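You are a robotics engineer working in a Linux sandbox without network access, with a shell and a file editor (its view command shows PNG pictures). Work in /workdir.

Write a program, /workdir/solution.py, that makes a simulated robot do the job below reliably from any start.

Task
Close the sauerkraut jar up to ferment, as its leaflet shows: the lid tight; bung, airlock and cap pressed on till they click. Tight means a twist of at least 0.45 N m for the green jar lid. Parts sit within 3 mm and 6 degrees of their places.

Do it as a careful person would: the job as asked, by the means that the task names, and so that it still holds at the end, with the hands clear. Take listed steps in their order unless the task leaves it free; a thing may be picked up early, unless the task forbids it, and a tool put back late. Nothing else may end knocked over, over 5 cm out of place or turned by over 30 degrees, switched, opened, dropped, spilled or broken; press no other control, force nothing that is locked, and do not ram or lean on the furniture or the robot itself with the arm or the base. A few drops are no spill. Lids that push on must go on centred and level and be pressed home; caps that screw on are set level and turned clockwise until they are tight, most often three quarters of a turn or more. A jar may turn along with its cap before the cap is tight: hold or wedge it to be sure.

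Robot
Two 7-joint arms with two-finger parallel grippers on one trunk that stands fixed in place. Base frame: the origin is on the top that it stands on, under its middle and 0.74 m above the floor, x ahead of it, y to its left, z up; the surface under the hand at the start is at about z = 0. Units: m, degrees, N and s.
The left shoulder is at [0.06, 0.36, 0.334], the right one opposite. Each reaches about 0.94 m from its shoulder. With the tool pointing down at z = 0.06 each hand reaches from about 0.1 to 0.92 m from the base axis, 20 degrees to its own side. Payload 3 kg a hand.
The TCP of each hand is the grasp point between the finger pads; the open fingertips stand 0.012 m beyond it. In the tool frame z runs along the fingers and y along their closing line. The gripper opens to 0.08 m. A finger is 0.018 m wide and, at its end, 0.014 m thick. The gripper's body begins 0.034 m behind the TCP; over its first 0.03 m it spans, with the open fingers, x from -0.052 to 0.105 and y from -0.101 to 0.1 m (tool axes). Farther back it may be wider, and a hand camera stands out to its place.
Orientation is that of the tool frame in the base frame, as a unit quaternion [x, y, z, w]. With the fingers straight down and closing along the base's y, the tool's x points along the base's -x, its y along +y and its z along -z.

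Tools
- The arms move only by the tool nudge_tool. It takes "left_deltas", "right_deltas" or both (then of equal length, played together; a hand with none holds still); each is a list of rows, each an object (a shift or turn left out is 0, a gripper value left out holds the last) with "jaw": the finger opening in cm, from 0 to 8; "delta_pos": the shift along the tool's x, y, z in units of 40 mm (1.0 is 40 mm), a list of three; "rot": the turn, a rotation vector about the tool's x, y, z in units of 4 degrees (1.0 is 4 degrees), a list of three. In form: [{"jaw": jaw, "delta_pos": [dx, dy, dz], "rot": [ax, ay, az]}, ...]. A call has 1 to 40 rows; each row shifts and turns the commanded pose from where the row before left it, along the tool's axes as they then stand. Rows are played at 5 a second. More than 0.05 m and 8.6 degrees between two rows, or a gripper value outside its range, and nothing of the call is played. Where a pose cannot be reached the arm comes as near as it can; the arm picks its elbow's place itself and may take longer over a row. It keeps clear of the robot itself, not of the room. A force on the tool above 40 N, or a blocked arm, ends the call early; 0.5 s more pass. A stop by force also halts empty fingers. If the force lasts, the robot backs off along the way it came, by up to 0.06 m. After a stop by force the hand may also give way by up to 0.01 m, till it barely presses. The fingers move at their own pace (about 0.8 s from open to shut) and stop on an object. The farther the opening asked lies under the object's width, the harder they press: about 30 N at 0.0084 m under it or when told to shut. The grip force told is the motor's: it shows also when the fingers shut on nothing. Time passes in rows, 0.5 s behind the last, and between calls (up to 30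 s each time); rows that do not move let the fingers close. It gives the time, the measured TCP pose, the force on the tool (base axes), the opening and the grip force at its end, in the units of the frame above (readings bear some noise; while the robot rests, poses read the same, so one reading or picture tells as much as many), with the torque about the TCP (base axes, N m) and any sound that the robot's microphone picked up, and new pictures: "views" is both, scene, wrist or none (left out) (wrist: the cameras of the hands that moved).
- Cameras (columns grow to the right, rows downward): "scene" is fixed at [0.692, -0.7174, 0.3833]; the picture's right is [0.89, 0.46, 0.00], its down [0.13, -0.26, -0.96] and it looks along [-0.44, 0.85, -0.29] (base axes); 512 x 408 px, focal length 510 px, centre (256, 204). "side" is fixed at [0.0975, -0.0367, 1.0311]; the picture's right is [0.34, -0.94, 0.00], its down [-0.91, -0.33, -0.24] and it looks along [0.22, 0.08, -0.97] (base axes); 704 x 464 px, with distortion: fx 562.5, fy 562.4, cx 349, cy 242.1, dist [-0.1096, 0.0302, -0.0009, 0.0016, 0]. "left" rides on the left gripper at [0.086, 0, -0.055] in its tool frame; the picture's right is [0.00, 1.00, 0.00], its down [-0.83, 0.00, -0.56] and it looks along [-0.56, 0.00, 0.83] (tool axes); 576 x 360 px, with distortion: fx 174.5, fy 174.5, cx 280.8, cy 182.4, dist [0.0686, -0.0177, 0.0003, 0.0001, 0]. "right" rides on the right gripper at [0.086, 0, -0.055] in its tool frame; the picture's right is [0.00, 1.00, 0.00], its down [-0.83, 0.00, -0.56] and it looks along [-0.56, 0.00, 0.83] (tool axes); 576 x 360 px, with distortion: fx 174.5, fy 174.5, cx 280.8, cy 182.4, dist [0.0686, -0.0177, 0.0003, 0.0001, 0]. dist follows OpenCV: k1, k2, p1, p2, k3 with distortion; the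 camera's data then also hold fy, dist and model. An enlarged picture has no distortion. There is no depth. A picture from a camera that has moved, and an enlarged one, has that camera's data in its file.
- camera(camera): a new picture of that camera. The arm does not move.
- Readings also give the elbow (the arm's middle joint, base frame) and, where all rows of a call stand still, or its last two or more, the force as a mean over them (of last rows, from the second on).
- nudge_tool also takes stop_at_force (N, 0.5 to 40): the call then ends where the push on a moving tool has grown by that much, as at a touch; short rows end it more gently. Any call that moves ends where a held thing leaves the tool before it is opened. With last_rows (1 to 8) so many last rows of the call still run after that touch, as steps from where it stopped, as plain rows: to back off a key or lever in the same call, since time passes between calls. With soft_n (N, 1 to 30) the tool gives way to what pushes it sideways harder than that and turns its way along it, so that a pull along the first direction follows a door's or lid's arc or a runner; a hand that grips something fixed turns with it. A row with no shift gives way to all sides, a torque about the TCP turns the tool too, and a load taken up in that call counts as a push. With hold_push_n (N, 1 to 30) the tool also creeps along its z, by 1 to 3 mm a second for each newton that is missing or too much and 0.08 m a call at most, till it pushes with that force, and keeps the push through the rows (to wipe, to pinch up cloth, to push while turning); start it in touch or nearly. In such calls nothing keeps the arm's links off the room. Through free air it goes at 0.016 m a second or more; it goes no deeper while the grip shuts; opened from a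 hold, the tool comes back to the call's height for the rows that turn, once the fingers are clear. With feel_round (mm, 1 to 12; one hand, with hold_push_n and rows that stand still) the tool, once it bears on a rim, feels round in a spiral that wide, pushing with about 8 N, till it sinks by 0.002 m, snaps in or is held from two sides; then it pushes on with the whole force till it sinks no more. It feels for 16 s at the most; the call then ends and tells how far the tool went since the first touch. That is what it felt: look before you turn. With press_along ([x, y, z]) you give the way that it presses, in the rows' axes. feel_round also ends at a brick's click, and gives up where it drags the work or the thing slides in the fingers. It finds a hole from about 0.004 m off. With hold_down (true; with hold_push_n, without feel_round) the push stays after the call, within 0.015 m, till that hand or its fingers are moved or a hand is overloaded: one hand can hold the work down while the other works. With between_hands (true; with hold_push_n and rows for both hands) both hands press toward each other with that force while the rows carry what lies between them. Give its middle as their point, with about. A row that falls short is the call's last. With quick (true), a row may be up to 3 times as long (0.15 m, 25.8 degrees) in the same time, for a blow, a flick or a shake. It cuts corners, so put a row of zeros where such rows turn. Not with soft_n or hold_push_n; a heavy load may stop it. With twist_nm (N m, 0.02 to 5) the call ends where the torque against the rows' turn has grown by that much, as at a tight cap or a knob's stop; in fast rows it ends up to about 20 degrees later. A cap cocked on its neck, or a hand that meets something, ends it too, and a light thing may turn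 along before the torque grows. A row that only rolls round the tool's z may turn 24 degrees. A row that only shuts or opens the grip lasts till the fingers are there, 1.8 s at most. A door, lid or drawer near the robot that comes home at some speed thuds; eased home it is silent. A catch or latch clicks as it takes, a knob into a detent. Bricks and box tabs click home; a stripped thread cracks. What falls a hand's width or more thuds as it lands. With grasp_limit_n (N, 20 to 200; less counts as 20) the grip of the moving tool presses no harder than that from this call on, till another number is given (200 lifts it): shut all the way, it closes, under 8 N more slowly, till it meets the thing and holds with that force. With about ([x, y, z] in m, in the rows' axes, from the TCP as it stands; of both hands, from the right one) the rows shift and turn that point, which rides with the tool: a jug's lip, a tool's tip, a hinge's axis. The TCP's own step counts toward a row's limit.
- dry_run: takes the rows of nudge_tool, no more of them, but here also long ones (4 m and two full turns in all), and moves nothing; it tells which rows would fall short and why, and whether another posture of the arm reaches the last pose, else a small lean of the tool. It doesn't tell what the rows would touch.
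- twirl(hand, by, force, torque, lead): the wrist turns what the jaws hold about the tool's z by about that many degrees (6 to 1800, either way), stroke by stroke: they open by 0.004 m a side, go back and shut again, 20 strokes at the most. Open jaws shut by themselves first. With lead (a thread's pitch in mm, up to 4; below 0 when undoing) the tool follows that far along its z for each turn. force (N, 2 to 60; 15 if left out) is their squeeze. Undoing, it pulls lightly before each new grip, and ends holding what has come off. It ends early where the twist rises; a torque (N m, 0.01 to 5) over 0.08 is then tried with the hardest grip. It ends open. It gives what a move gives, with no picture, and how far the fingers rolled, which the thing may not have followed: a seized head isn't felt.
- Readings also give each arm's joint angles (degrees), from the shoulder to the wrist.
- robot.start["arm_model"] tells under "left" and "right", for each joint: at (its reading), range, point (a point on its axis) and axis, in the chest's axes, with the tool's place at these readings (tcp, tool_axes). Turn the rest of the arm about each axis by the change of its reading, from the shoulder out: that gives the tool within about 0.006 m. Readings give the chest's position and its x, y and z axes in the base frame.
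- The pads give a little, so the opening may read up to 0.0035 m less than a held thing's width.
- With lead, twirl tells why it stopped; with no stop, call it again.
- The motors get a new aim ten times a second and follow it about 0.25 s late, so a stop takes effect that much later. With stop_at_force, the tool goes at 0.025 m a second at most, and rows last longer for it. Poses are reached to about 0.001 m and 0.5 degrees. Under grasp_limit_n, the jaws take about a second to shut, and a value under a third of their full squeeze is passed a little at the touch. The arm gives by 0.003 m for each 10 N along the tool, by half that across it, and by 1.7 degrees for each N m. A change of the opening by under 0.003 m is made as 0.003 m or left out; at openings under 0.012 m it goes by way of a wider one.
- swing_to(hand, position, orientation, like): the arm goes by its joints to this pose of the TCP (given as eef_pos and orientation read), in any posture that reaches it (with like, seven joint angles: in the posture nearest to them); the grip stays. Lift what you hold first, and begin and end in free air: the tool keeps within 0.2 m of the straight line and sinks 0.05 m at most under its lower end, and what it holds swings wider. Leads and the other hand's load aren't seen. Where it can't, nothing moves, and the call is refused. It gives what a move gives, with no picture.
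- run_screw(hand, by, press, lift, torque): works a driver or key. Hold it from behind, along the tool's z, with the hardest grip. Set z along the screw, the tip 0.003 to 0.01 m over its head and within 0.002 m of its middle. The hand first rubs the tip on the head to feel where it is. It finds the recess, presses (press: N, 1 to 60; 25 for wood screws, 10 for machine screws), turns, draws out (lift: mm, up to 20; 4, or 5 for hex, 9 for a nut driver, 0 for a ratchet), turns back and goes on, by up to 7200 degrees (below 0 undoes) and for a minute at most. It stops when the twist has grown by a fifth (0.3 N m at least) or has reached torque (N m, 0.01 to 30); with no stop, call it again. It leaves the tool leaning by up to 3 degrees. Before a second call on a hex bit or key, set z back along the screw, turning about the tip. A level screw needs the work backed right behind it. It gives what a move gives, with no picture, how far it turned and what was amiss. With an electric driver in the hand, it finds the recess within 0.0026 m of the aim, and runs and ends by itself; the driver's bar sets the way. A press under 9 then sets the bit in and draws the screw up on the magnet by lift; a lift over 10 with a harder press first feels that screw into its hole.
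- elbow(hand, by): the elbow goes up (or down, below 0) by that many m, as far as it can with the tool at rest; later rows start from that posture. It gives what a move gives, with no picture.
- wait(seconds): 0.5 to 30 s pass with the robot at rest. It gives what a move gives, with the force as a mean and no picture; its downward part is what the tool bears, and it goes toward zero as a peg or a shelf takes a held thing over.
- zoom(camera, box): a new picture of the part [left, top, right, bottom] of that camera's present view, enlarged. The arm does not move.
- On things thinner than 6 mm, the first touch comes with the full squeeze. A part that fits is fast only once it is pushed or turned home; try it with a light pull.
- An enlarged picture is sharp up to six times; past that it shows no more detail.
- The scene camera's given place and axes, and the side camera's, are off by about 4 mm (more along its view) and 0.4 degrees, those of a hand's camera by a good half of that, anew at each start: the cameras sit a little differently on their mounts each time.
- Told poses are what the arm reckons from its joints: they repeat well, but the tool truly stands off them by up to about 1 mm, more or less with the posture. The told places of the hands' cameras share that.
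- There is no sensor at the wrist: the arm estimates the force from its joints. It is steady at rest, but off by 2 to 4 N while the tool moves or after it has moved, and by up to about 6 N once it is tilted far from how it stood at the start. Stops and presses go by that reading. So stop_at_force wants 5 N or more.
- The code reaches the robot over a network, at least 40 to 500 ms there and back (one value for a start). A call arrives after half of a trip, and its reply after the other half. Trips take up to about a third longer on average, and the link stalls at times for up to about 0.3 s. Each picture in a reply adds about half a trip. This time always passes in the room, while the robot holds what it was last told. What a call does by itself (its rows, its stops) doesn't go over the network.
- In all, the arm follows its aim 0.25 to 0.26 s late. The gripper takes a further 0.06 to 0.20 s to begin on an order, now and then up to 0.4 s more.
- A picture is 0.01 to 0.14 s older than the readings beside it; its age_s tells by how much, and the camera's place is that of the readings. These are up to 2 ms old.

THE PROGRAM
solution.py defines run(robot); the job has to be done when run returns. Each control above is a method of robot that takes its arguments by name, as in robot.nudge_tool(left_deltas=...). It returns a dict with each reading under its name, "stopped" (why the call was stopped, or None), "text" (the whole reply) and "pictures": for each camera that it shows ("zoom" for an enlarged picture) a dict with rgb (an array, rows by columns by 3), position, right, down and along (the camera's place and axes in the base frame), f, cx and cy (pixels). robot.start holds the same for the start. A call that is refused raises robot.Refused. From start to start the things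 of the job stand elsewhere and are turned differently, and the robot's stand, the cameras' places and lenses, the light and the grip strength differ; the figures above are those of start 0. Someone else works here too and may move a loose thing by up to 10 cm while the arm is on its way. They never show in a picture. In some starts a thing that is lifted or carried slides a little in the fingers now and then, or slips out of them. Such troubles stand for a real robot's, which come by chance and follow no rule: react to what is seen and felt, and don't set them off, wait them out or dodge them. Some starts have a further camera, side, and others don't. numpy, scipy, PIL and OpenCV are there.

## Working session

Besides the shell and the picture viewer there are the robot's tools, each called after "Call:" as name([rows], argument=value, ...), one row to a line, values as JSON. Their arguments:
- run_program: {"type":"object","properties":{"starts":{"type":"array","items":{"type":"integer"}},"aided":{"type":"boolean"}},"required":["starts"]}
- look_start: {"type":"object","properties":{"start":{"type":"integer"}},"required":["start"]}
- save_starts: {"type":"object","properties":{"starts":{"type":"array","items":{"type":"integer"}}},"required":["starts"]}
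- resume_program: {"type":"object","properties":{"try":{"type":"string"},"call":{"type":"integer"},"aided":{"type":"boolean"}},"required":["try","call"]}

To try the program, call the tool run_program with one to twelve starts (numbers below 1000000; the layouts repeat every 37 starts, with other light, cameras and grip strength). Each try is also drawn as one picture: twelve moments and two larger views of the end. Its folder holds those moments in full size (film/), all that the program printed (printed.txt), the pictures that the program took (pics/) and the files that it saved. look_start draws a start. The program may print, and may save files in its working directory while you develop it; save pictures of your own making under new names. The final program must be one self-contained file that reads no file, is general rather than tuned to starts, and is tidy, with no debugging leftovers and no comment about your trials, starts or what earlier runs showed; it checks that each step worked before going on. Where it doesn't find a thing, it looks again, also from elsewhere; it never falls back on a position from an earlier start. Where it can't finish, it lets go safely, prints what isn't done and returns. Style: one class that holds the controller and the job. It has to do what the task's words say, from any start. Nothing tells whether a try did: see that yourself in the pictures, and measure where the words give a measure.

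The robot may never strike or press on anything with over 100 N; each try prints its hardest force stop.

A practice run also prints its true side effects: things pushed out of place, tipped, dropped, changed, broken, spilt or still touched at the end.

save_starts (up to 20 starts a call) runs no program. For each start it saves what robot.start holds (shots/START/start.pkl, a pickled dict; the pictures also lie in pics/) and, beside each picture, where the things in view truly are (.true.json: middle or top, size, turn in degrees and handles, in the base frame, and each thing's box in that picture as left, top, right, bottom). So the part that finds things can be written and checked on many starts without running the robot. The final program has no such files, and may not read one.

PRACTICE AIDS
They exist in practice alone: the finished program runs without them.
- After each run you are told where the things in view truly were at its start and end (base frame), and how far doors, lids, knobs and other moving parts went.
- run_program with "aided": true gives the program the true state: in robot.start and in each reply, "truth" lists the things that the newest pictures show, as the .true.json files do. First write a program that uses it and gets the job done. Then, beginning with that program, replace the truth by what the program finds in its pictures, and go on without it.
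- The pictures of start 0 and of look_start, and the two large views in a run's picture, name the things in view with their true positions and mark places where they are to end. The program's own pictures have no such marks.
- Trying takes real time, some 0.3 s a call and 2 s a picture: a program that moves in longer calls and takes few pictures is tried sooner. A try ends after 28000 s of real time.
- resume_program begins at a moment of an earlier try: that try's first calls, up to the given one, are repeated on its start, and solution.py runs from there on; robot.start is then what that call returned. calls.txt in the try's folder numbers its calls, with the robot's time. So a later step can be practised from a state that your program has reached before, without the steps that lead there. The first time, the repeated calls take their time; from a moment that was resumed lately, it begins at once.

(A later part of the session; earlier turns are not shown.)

```bash
cd /workdir && ls src && wc -l src/* && cat mk.sh && cat src/g_job.py
```

```text
a_head.py
b_arm.py
c_shapes.py
d_see.py
e_move.py
f_find.py
g_job.py
   73 src/a_head.py
  128 src/b_arm.py
  175 src/c_shapes.py
  171 src/d_see.py
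  312 src/e_move.py
  239 src/f_find.py
  542 src/g_job.py
 1640 total
#!/bin/bash
# mk.sh [extra dev files]: builds solution.py
cd /workdir; cat src/[a-z]_*.py "$@" > solution.py; python -c "import ast;ast.parse(open('solution.py').read())"
    # ----- Taking a part -----

    def seat(self, name, above=0):
        step = STEPS[name]
        return self.poses[step.host] @ shift(Z * (step.seat + above))

    def off_seat(self, name):
        """How far a part is beside its seat and above it, and how much it leans."""
        pose = np.linalg.inv(self.seat(name)) @ self.placed()[name]
        return np.hypot(*pose[:2, 3]), pose[2, 3], angle_between(pose[:3, 2], Z)

    def stack_top(self):
        return max(self.poses[name][2, 3] + SHAPES[name].height for name in self.stack)

    def clear_height(self, name):
        """How far over its seat a part just clears the jar and all that is on it."""
        return self.stack_top() + 0.004 - self.seat(name)[2, 3]

    def ways_to_hold(self, name, pose, grips, opening):
        """The tool poses of grips all round a part's axis, and what their lack of room costs."""
        heading = np.degrees(np.arctan2(pose[1, 2], pose[0, 2]))
        frame = shift(pose[:3, 3]) @ turn(Z, heading) @ turn(Y, angle_between(pose[:3, 2], Z))
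        tools = frame @ SPINS @ grips[:, None]
        spheres = hand_spheres(opening)
        room = (tools[..., 2, :3] @ spheres[:, :3].T + tools[..., 2, 3:] - spheres[:, 3]).min(-1)
        free = (room > 0) & (tools[..., 2, 2] < 0.1)
        room[~free] = -1
        room[free] = self.hand_room(tools[free], opening, (name,))
        return tools, np.where(room > 0.0003, 0.002 / (np.abs(room) + 0.001), np.inf)

    def grip_options(self, name, pose, goal):
        """For each hold, tilt and hand, the grip that has most room at a pose and at a goal."""
        reach = {hand: 16 * np.sum((pose[:3, 3] - SHOULDER[hand]) ** 2) for hand in HANDS}
        for width, grips, tilts, costs in grips_on(name):
            puts, put_costs = self.ways_to_hold(name, goal, grips, width + 0.005)
            put_costs = np.maximum(put_costs, self.ways_to_hold(name, goal, grips, width)[1])
            for play, extra in ((0.012, 0), (0.005, 0.7)):
                opening = min(width + play, 0.08)
                takes, take_costs = self.ways_to_hold(name, pose, grips, opening)
                totals = costs + extra + take_costs.min(1) + put_costs.min(1) / 3
                for tilt in np.unique(tilts[np.isfinite(totals)]):
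                    best = np.where(tilts == tilt, totals, np.inf).argmin()
                    for hand in HANDS:
                        yield SimpleNamespace(
                            hand=hand, width=width, opening=opening,
                            rank=totals[best] + reach[hand], cost=costs[best] + extra + reach[hand],
                            takes=takes[best], take_costs=take_costs[best],
                            puts=puts[best], put_costs=put_costs[best] / 3)

    def choose_grip(self, name, pose, goal, rise):
        """The best grip with which a hand can take a part and bring it down to a goal, or None."""
        choices = []
        for grip in sorted(self.grip_options(name, pose, goal), key=lambda option: option.rank):
            if len(choices) == 8 or any(choice.cost < grip.rank + 2 for choice in choices):
                break
            ways_in = np.stack([shift(0.07 * way_out(grip.takes)) @ grip.takes, grip.takes], 1)
            ways_down = shift([Z * rise, Z * 0]) @ grip.puts[:, None]
            try:
                taking, spin, grip.joints = self.best_posture(
                    grip.hand, ways_in, grip.take_costs, PARKED)
                putting, _, _ = self.best_posture(grip.hand, ways_down, grip.put_costs, PARKED)
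            except self.Trouble:
                continue
            grip.cost += taking + putting
            grip.pose = np.linalg.inv(pose) @ grip.takes[spin]
            choices.append(grip)
        return min(choices, key=lambda choice: choice.cost, default=None)

    def seating_grip(self, name, pose):
        loose = STEPS[name].loose
        return self.choose_grip(name, pose, self.seat(name, loose),
                                self.clear_height(name) + 0.025 - loose)

    def take(self, name, grip, tries):
        """Looks at a part once more, grips it and lifts it, for so many tries at its seat."""
        hand = grip.hand
        self.park(OTHER[hand])
        if self.hand_room(arm_frames(hand, grip.joints)[0, 7], 0.08) < 0.012:
            self.set_jaws(hand, grip.opening)
        self.swing(hand, grip.joints)
        pose = self.look_at(hand, name, [self.poses[name]], (3, 3, 2, 3, 3, 3))
        if pose is None:
            raise self.Trouble(f'the {name} is not where it was')
        self.note(name, pose)
        tool = pose @ grip.pose
        if self.hand_room(tool, grip.opening, (name,)) < -0.002:
            raise self.Trouble(f'there is no room for the fingers at the {name}')
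        self.set_jaws(hand, grip.opening)
        self.glide(hand, shift(0.035 * way_out(tool)) @ tool, 0.004, stop_at_force=7)
        if self.glide(hand, tool, 0.004, stop_at_force=7):
            self.glide(hand, tool, 0.002, stop_at_force=7)
        if np.linalg.norm(self.tool(hand)[:3, 3] - tool[:3, 3]) > 0.003:
            raise self.Trouble(f'the fingers met something on their way to the {name}')
        self.set_jaws(hand, 0, STEPS[name].grip)
        if not self.holds(hand, grip.width):
            self.set_jaws(hand, grip.opening)
            raise self.Trouble(f'the fingers did not close on the {name}')
        self.hand = hand
        self.load = SimpleNamespace(hand=hand, name=name, pose=np.linalg.inv(grip.pose),
                                    width=grip.width, tries_left=tries)
        del self.poses[name]
        self.lift(hand, 0.07)

    def free_rests(self, name):
        """Poses at which a part can be let go just over open table, to stand or to lie.

        One that stands on its head need only be turned till it falls onto its side."""
        shape, now = SHAPES[name], self.placed()[name]
        x, y = grid(np.arange(0.3, 0.53, 0.02), np.arange(-0.42, 0.47, 0.02))
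        spots = np.c_[x, y, 0 * x + BOARD / 2]
        room = np.min([distance(SHAPES[other], local(pose, spots))
                       for other, pose in self.poses.items() if other != name], 0)
        merits = np.minimum(room, 0.11) - np.linalg.norm(spots - now[:3, 3], axis=1) / 8
        merits[room < shape.reach + 0.01] = -np.inf
        ways = list(SPINS[::3] @ turn(Y, 105 if now[2, 2] < -0.9 else 90))
        ways += [np.eye(4)] * int(shape.rests[0][0] < 1)
        for _ in range(3):
            spot = spots[merits.argmax()]
            if np.isfinite(merits.max()):
                for pose in shift(spot) @ ways @ shift(-shape.middle):
                    yield shift(Z * (DROP - underside(name, pose))) @ pose
            merits[np.linalg.norm(spots - spot, axis=1) < 0.09] = -np.inf

    def lay_anew(self, name):
        """Lays a part elsewhere, so that it can be gripped the way that its seat needs."""
        plans = []
        for rest in self.free_rests(name):
            first = self.choose_grip(name, self.poses[name], rest, 0.05)
            second = first and self.seating_grip(name, shift(Z * -DROP) @ rest)
            if second:
                plans.append((first.cost + second.cost, first, rest))
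        if not plans:
            return self.drag(name)
        plans.sort(key=lambda plan: plan[0])
        self.take(name, plans[0][1], 0)
        self.put_down([rest for _, _, rest in plans])

    def drag(self, name):
        """Draws a part out to where a grip gets at it, with the shut fingertips on its top."""
        shape, pose = SHAPES[name], self.poses[name]
        if self.choose_grip(name, pose, pose, 0.05):
            raise self.Trouble(f'the {name} cannot be brought to its seat')
        moves = shift(np.vstack(ring([0.02, 0.04], 0, 8)))
        grips = [self.choose_grip(name, move @ pose, move @ pose, 0.05) for move in moves]
        if not any(grips):
            raise self.Trouble(f'the {name} cannot be gripped as it lies')
        best = np.argmin([grip.cost if grip else np.inf for grip in grips])
        hand, way = grips[best].hand, unit(moves[best, :3, 3])
        top = middle_of(name, pose) - 0.011 * way
        top[2] = carry(pose, ring(*shape.profile.T))[..., 2].max() + 0.012
        tools = shift(top) @ np.vstack(SPINS @ POINTING_DOWN @ turn(Y, [0, 15, -15])[:, None])
        room = self.hand_room(tools, 0, (name,))
        costs = np.where(room > 0.002, 0.01 / np.abs(room) + 90 * (1 + tools[:, 2, 2]), np.inf)
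        self.park(OTHER[hand])
        self.set_jaws(hand, 0.004)
        _, index, joints = self.best_posture(hand, shift([Z * 0.05, Z * 0]) @ tools[:, None], costs)
        self.swing(hand, joints)
        self.glide(hand, shift(Z * 0.006) @ tools[index], 0.004, stop_at_force=7)
        self.glide(hand, shift(Z * -0.006) @ tools[index], 0.001, stop_at_force=5)
        self.glide(hand, shift(0.036 * way - 0.0015 * Z) @ self.tool(hand), 0.002, stop_at_force=15)
        self.poses[name] = shift(0.025 * way) @ pose
        self.glide(hand, shift(Z * 0.006) @ self.tool(hand), 0.001)
        self.lift(hand, 0.05)
        self.set_jaws(hand, 0.08)

    def pick(self, name):
        for _ in range(4):
            self.inspect(name)
            grip = self.seating_grip(name, self.poses[name])
            if grip:
                if grip.pose[2, 0] > BLIND:
                    self.hover(grip.hand)
                    self.check_host(grip.hand, STEPS[name].host)
                return self.take(name, grip, 3)
            self.lay_anew(name)
        raise self.Trouble(f'the {name} does not stay as it is laid')

    # ----- Putting it on -----

    def holding(self, goal):
        """The tool pose, turned as little as can be, that puts the load's axis on a goal's."""
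        tool = self.tool(self.load.hand)
        held = tool @ self.load.pose
        return shift(goal[:3, 3]) @ swivel(held[:3, 2], goal[:3, 2]) @ shift(-held[:3, 3]) @ tool

    def carry_over(self, goal, rise):
        """Brings the load to that far above a goal, in a posture from which it can go down."""
        hand, name = self.load.hand, self.load.name
        grip, opening = np.linalg.inv(self.load.pose), self.load.width + 0.005
        tools, costs = self.ways_to_hold(name, shift(Z * 0.004) @ goal, grip[None], opening)
        tracks = shift([Z * (rise - 0.004), Z * -0.004]) @ tools[0, :, None]
        self.swing(hand, self.best_posture(hand, tracks, costs[0])[2])

    def check_load(self):
        """Measures how the part sits between the fingers; it may have slid or swung in them."""
        hand, name = self.load.hand, self.load.name
        tool = self.tool(hand)
        squash = (self.opening(hand) + 0.0013) / self.load.width if name == 'bung' else 1
        frame = tool @ np.diag([1, squash, 1, 1])
        drop, swing = grid(np.arange(0, 0.018, 0.0035), (0, -12, 12))
        slides = shift(np.outer(drop, -tool[2, :3] * [1, 0, 1])) @ turn(Y, swing)
        pose = self.look_at(hand, name, frame @ slides @ self.load.pose, (3, 1, 3, 2, 8, 2), 0.5)
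        if pose is None:
            raise self.Trouble(f'the {name} does not sit right in the fingers')
        self.load.pose = (np.linalg.inv(tool) @ pose @ np.linalg.inv(frame @ self.load.pose)
                          @ tool @ self.load.pose)

    def check_host(self, hand, host):
        """Measures the thing that a part goes on; looks for the jar if it has been moved."""
        lean = 2 if host == 'body' else 0.3
        pose = self.look_at(hand, host, [self.poses[host]], (5, 5, 1.5, lean, lean, lean))
        if pose is None:
            self.shunned[hand].append(self.joints(hand))
            self.find_again([other for other in self.stack if SHAPES[other].radius > 0.03][-1])
            raise self.Trouble('the jar is not where it was')
        self.note(host, pose)

    def set_on(self, name):
        """Lines the load up over its seat, lowers it and lets it go.

        A push fit is lowered till it rests on its seat. Any other part is let go a hair above,
        since a bump would make what lies in the jar slide."""
        hand, step, clear = self.load.hand, STEPS[name], self.clear_height(name)
        lowest = -0.004 if step.press_jaws else step.loose + 0.0018
        self.carry_over(self.seat(name, step.loose), clear + 0.025 - step.loose)
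        for offset in [0 * X, 0 * X, *ring(0.0013, 0, 4)[:, 0]]:
            self.check_load()
            if np.linalg.inv(self.load.pose)[2, 0] < BLIND + 0.1:
                self.check_host(hand, step.host)
            for _ in range(2):
                if self.glide(hand, self.holding(shift(offset) @ self.seat(name, clear)), 0.004,
                              stop_at_force=7) and self.off_seat(name)[1] > clear + 0.002:
                    raise self.Trouble(f'the {name} met something over the jar')
            touched = self.glide(hand, self.holding(shift(offset) @ self.seat(name, lowest)),
                                 0.0018, stop_at_force=6)
            if step.press_jaws and not touched:
                raise self.Trouble(f'the {name} finds no seat')
            if not touched or self.off_seat(name)[1] < step.loose + 0.0028:
                self.stack.append(name)
                return self.let_go()
            self.glide(hand, self.holding(self.seat(name, clear + 0.025)), 0.006)
        raise self.Trouble(f'the {name} does not go down to its seat')

    def put_down(self, rests=None):
        """Lays the load on the table, at the first of the rests that the arm can bring it to."""
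        hand, name = self.load.hand, self.load.name
        held = self.placed()[name]
        for rest in rests or sorted(self.free_rests(name),
                                    key=lambda rest: angle_between(rest[:3, 2], held[:3, 2])):
            try:
                self.carry_over(rest, 0.05)
            except self.Trouble:
                if not self.load or self.reading['stopped']:
                    raise
                continue
            tool = self.holding(rest)
            depth = min(DROP + 0.002, self.hand_room(tool, self.load.width + 0.007) - 0.001)
            self.glide(hand, shift(Z * -depth) @ tool, 0.002, stop_at_force=6)
            self.let_go()
            self.poses[name][2, 3] -= underside(name, self.poses[name])
            return
        raise self.Trouble(f'there is no place to lay the {name} down')

    def let_go(self):
        hand, name = self.load.hand, self.load.name
        self.poses[name], width = self.placed()[name], self.load.width
        self.load = None
        self.set_jaws(hand, width + 0.007)
        self.lift(hand, 0.06)
        self.set_jaws(hand, 0.08)

    # ----- Pressing it home -----

    def upright(self, hand, point):
        """The tool pose at a point, pointing down and rolled as it is now."""
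        tool = self.tool(hand)
        return shift(point) @ swivel(tool[:3, 2], -Z) @ shift(-tool[:3, 3]) @ tool

    def posture_over(self, hand, point):
        """A posture, with the hand pointing down, from which it can come down to a point."""
        tracks = shift([point + Z * 0.055, point]) @ (SPINS @ POINTING_DOWN)[:, None]
        return self.best_posture(hand, tracks, np.zeros(len(tracks)))[2]

    def hover(self, hand):
        """Brings a hand, pointing down, over the jar and all that is on it."""
        top, tool = np.array([*self.poses['jar'][:2, 3], self.stack_top()]), self.tool(hand)
        if tool[2, 2] < -0.99 and np.linalg.norm(tool[:3, 3] - top - Z * 0.055) < 0.05:
            self.glide(hand, self.upright(hand, top + Z * 0.055))
        else:
            self.park(OTHER[hand])
            self.swing(hand, self.posture_over(hand, top))

    def seen_on_seat(self, hand, name):
        """Measures a part on the jar and its host, if need be from several sides."""
        self.hover(hand)
        roll = 60 * np.sign(self.roll_left(hand).sum())
        base = 'lid' if 'bung' in self.stack else 'jar'
        for _ in range(3):
            self.check_host(hand, STEPS[name].host if name == 'bell' else base)
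            guesses = [self.seat(name, above) for above in (0, STEPS[name].loose)]
            slack = (4, 4, 0.5, 4, 4, 4) if name == 'bell' else (3, 3, 3, 4, 4, 4)
            pose = self.look_at(hand, name, guesses + [self.poses[name]], slack)
            if pose is not None:
                self.poses[name] = pose
                return True
            self.roll(hand, roll)
        return False

    def sits_well(self, hand, name):
        """Whether a part that has been set on is where it has to be, or can be pressed there."""
        if not self.seen_on_seat(hand, name):
            return False
        beside, above, lean = self.off_seat(name)
        if name == 'bell':
            return above < 0.005
        if STEPS[name].press_jaws:
            return beside < 0.004 and lean < 15 and above < STEPS[name].loose + 0.004
        if name == 'lid':
            return beside < 0.0025 and lean < 6 and above < 0.01
        return beside < 0.012 and lean < 5 and above < 0.003

    def press(self, hand, name):
        """Presses a part home with both fingertips on its top."""
        top = top_of(name, self.poses[name]) + 0.012 * Z
        self.set_jaws(hand, STEPS[name].press_jaws)
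        self.glide(hand, self.upright(hand, top + 0.004 * Z), 0.008, stop_at_force=8)
        self.glide(hand, self.upright(hand, top - 0.003 * Z), 0.001)
        self.bear_on(hand, 27 if name == 'seal' else 35)
        foot = self.tool(hand)[2, 3] - 0.012 - SHAPES[name].height
        self.lift_off(hand)
        if not self.clicked and (name != 'seal' or foot > self.seat(name)[2, 3] + 0.002):
            raise self.Trouble(f'the {name} does not go home')

    def shove(self, hand, name, middle, off):
        """Shoves a part in the jar to the middle by closing the fingers loosely round it."""
        width, (x, y, _) = STEPS[name].holds[0, 1], off @ self.tool(hand)[:3, :3]
        roll, (back, ahead) = np.degrees(np.arctan2(y, x)) % 180 - 90, self.roll_left(hand)
        self.roll(hand, roll + 180 * (roll < back) - 180 * (roll > ahead))
        self.set_jaws(hand, width + 0.005 + 2 * max(np.linalg.norm(off), 0.003))
        for height in (0.025, 0.003, 0.003):
            self.glide(hand, self.upright(hand, middle + height * Z), 0.004, stop_at_force=7)
        self.set_jaws(hand, width + 0.0004)
        self.set_jaws(hand, width + 0.008)

    def draw_bell(self, hand, middle, off):
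        """Draws the bell toward the middle of the tube that it hangs on, with one fingertip."""
        off = off * min(1, 0.004 / np.linalg.norm(off))
        fingertip = self.tool(hand)[:3, :3] @ [0, self.opening(hand) / 2 + 0.007, 0.012]
        touch = middle + off / 2 - fingertip
        self.glide(hand, self.upright(hand, touch + 0.03 * Z))
        self.glide(hand, self.upright(hand, touch + 0.014 * Z), 0.004, stop_at_force=7)
        self.glide(hand, self.upright(hand, touch - 0.002 * Z), 0.0012, stop_at_force=5)
        if self.tool(hand)[2, 3] < touch[2] + 0.003:
            self.glide(hand, shift(Z * -0.001) @ self.tool(hand))
            self.glide(hand, shift(-off) @ self.tool(hand), 0.001)
        self.glide(hand, shift(Z * 0.015) @ self.tool(hand), 0.002)

    def centre(self, hand, name):
        """Brings a part that lies loose on its seat to the middle."""
        for limit in np.linspace(0.0018 if name == 'bell' else 0.0012, 0.0026, 5):
            middle = top_of(name, self.seat(name))
            off = (top_of(name, self.poses[name]) - middle) * [1, 1, 0]
            if np.linalg.norm(off) < limit:
                return
            if name == 'bell':
                self.draw_bell(hand, middle, off)
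            else:
                self.shove(hand, name, middle, off)
            self.lift(hand, 0.04)
            self.set_jaws(hand, 0.08)
            if not self.seen_on_seat(hand, name):
                break
        raise self.Trouble(f'the {name} does not stay in the middle')

    # ----- The lid -----

    def roll(self, hand, degrees, lead=0):
        """Rolls the tool about its z, going down by lead a turn; tells how far it rolled."""
        halfway, count = self.tool(hand) @ turn(Z, degrees / 2), int(abs(degrees) / 12) + 1
        step = degrees / count
        row = {'rot': [0, 0, step / 4], 'delta_pos': [0, 0, lead * step / 360 / 0.04]}
        self.play(hand, [row] * count)
        return degrees / 2 + turn_of(np.linalg.inv(halfway) @ self.tool(hand))[2]

    def roll_left(self, hand):
        """How far the wrist can still turn counter-clockwise and clockwise."""
        return np.sort((ROLL_RANGE - self.joints(hand)[6]) * JOINT_SIGN[hand][6])

    def over_lid(self, hand):
        """Brings the open fingers over the lid, with the wrist turned back for a stroke.

        The arm takes up a fresh posture each time, since the elbow wanders as the wrist rolls."""
        touch, stroke = self.poses['lid'][:3, 3] + LID_TOUCH * Z, self.thread_left + 90
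        joints = self.posture_over(hand, touch + 0.005 * Z)
        joints[6] = np.clip(EASY_POSTURE[6] - JOINT_SIGN[hand][6] * stroke / 2, *ROLL_RANGE)
        self.swing(hand, joints)
        self.set_jaws(hand, LID_JAWS)
        self.glide(hand, self.upright(hand, touch + 0.025 * Z))

    def idle_twist(self, hand):
        """The twist that the arm reads in this posture as it rolls with nothing in its hand."""
        twists = []
        for _ in range(8):
            self.roll(hand, 0.8)
            twists.append(self.twist(hand))
        return np.mean(twists[2:])

    def bear_on_lid(self, hand, push):
        """Stands both fingertips on the lid, near its rim, and pushes down to turn it by friction.

        Shutting them on its knob would jolt the jar and make what lies in it slide. The push
        also keeps the jar from rocking, and from turning along on the table."""
        touch = self.poses['lid'][:3, 3] + LID_TOUCH * Z
        self.glide(hand, self.upright(hand, touch + 0.003 * Z), 0.004, stop_at_force=7)
        self.glide(hand, self.upright(hand, touch), 0.001, stop_at_force=9)
        self.bear_on(hand, push)
        if abs(self.tool(hand)[2, 3] - touch[2]) > 0.005:
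            raise self.Trouble('the fingertips do not stand on the lid')

    def leave_lid(self, hand):
        """Takes the hand off the lid and looks how high it stands."""
        self.poses['lid'] = self.seat('lid', PITCH * self.thread_left / 360)
        self.lift_off(hand)
        if not self.seen_on_seat(hand, 'lid'):
            raise self.Trouble('the lid is not on the jar')
        return self.off_seat('lid')[1]

    def run_down(self, hand, push):
        """Turns the lid down its thread as far as the wrist goes, giving way between rolls."""
        self.bear_on_lid(hand, push)
        for _ in range(10):
            stroke = min(self.thread_left, self.roll_left(hand)[1], 35)
            if stroke < 4:
                return
            self.thread_left -= self.roll(hand, stroke, PITCH)
            if self.reading['stopped'] or self.lean_on(hand, push):
                return

    def twist_tight(self, hand, push):
        """Turns the lid on in small steps; tells whether the twist is enough.

        Single readings of the twist are rough, so the fewer there are, the more their mean has
        to pass what is needed."""
        idle, twists = self.idle_twist(hand), []
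        self.bear_on_lid(hand, push)
        for _ in range(40):
            if self.roll_left(hand)[1] < -4 or self.lean_on(hand, push, 0.8 if twists else 2):
                break
            twists.append(self.twist(hand) - idle)
            if np.mean(twists[-3:]) < TIGHT / 2:
                twists = []
            if any(np.mean(twists[-count:]) > TIGHT + 0.3 / np.sqrt(count)
                   for count in range(3, len(twists) + 1)):
                return True
            if len(twists) == 16:
                return np.mean(twists[4:]) > TIGHT
        return False

    def screw_on(self, hand):
        for push in np.linspace(24, 29, 8):
            self.over_lid(hand)
            tight = False
            if self.thread_left > 10:
                self.run_down(hand, 0.6 * push)
            else:
                tight = self.twist_tight(hand, push)
            height = self.leave_lid(hand)
            if tight and height < 0.002:
                return
            self.thread_left = np.clip(self.thread_left, *np.maximum(
                (height + np.array([-0.002, 0.003])) / PITCH * 360, 0))
        raise self.Trouble('the lid does not get tight')

    # ----- The job -----

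    def add(self, name):
        """Does what is still to do for a part, whether it is loose, in the hand or on its seat."""
        if name not in self.stack:
            if self.load and not self.load.tries_left:
                self.put_down()
            if not self.load:
                self.pick(name)
            self.load.tries_left -= 1
            self.clicked, self.thread_left = False, THREAD
            self.set_on(name)
        if not self.sits_well(self.hand, name) and not self.clicked and self.thread_left >= THREAD:
            self.stack.remove(name)
            raise self.Trouble(f'the {name} does not sit right')
        if name == 'lid':
            self.screw_on(self.hand)
        elif STEPS[name].press_jaws:
            self.press(self.hand, name)
        else:
            self.centre(self.hand, name)
        self.poses[name] = shift(self.seat(name)[:3, 3])

    def back_off(self):
        """After a mishap: lets go of all but the load, and lifts the hands clear."""
        for hand in HANDS:
            empty = not self.load or self.load.hand != hand
            self.shunned[hand].append(self.joints(hand))
            if empty and self.reading[f'{hand}_grip_force'] > 3:
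                self.set_jaws(hand, self.opening(hand) + 0.008)
            if self.travel_room(hand, self.joints(hand)).min() < 0.015:
                self.lift(hand, 0.07)
            if empty and self.opening(hand) < 0.075:
                self.set_jaws(hand, 0.08)

    def persist(self, tries, action, *arguments):
        """Tries an action several times; gives None once it has worked, else what went wrong."""
        self.shunned, mishap = {hand: [] for hand in HANDS}, None
        for _ in range(tries):
            try:
                if mishap:
                    self.back_off()
                return action(*arguments)
            except (self.Trouble, self.robot.Refused, ValueError, cv2.error) as trouble:
                mishap = trouble
        return mishap

    def withdraw(self):
        """Lays down what is still held and takes both hands away."""
        if self.load:
            self.put_down()
        for hand in HANDS:
            self.park(hand)

    def run(self):
        to_do = list(STEPS)
        mishap = self.persist(2, self.survey)
        while to_do and not mishap:
            mishap = self.persist(12, self.add, to_do[0])
            to_do = to_do[not mishap:]
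        if mishap:
            print(f'Not done: {", ".join(to_do)}; {mishap}.')
            self.persist(2, self.back_off)
        if self.persist(4, self.withdraw):
            print('The hands could not be taken away.')


def run(robot):
    Fermenter(robot).run()
```

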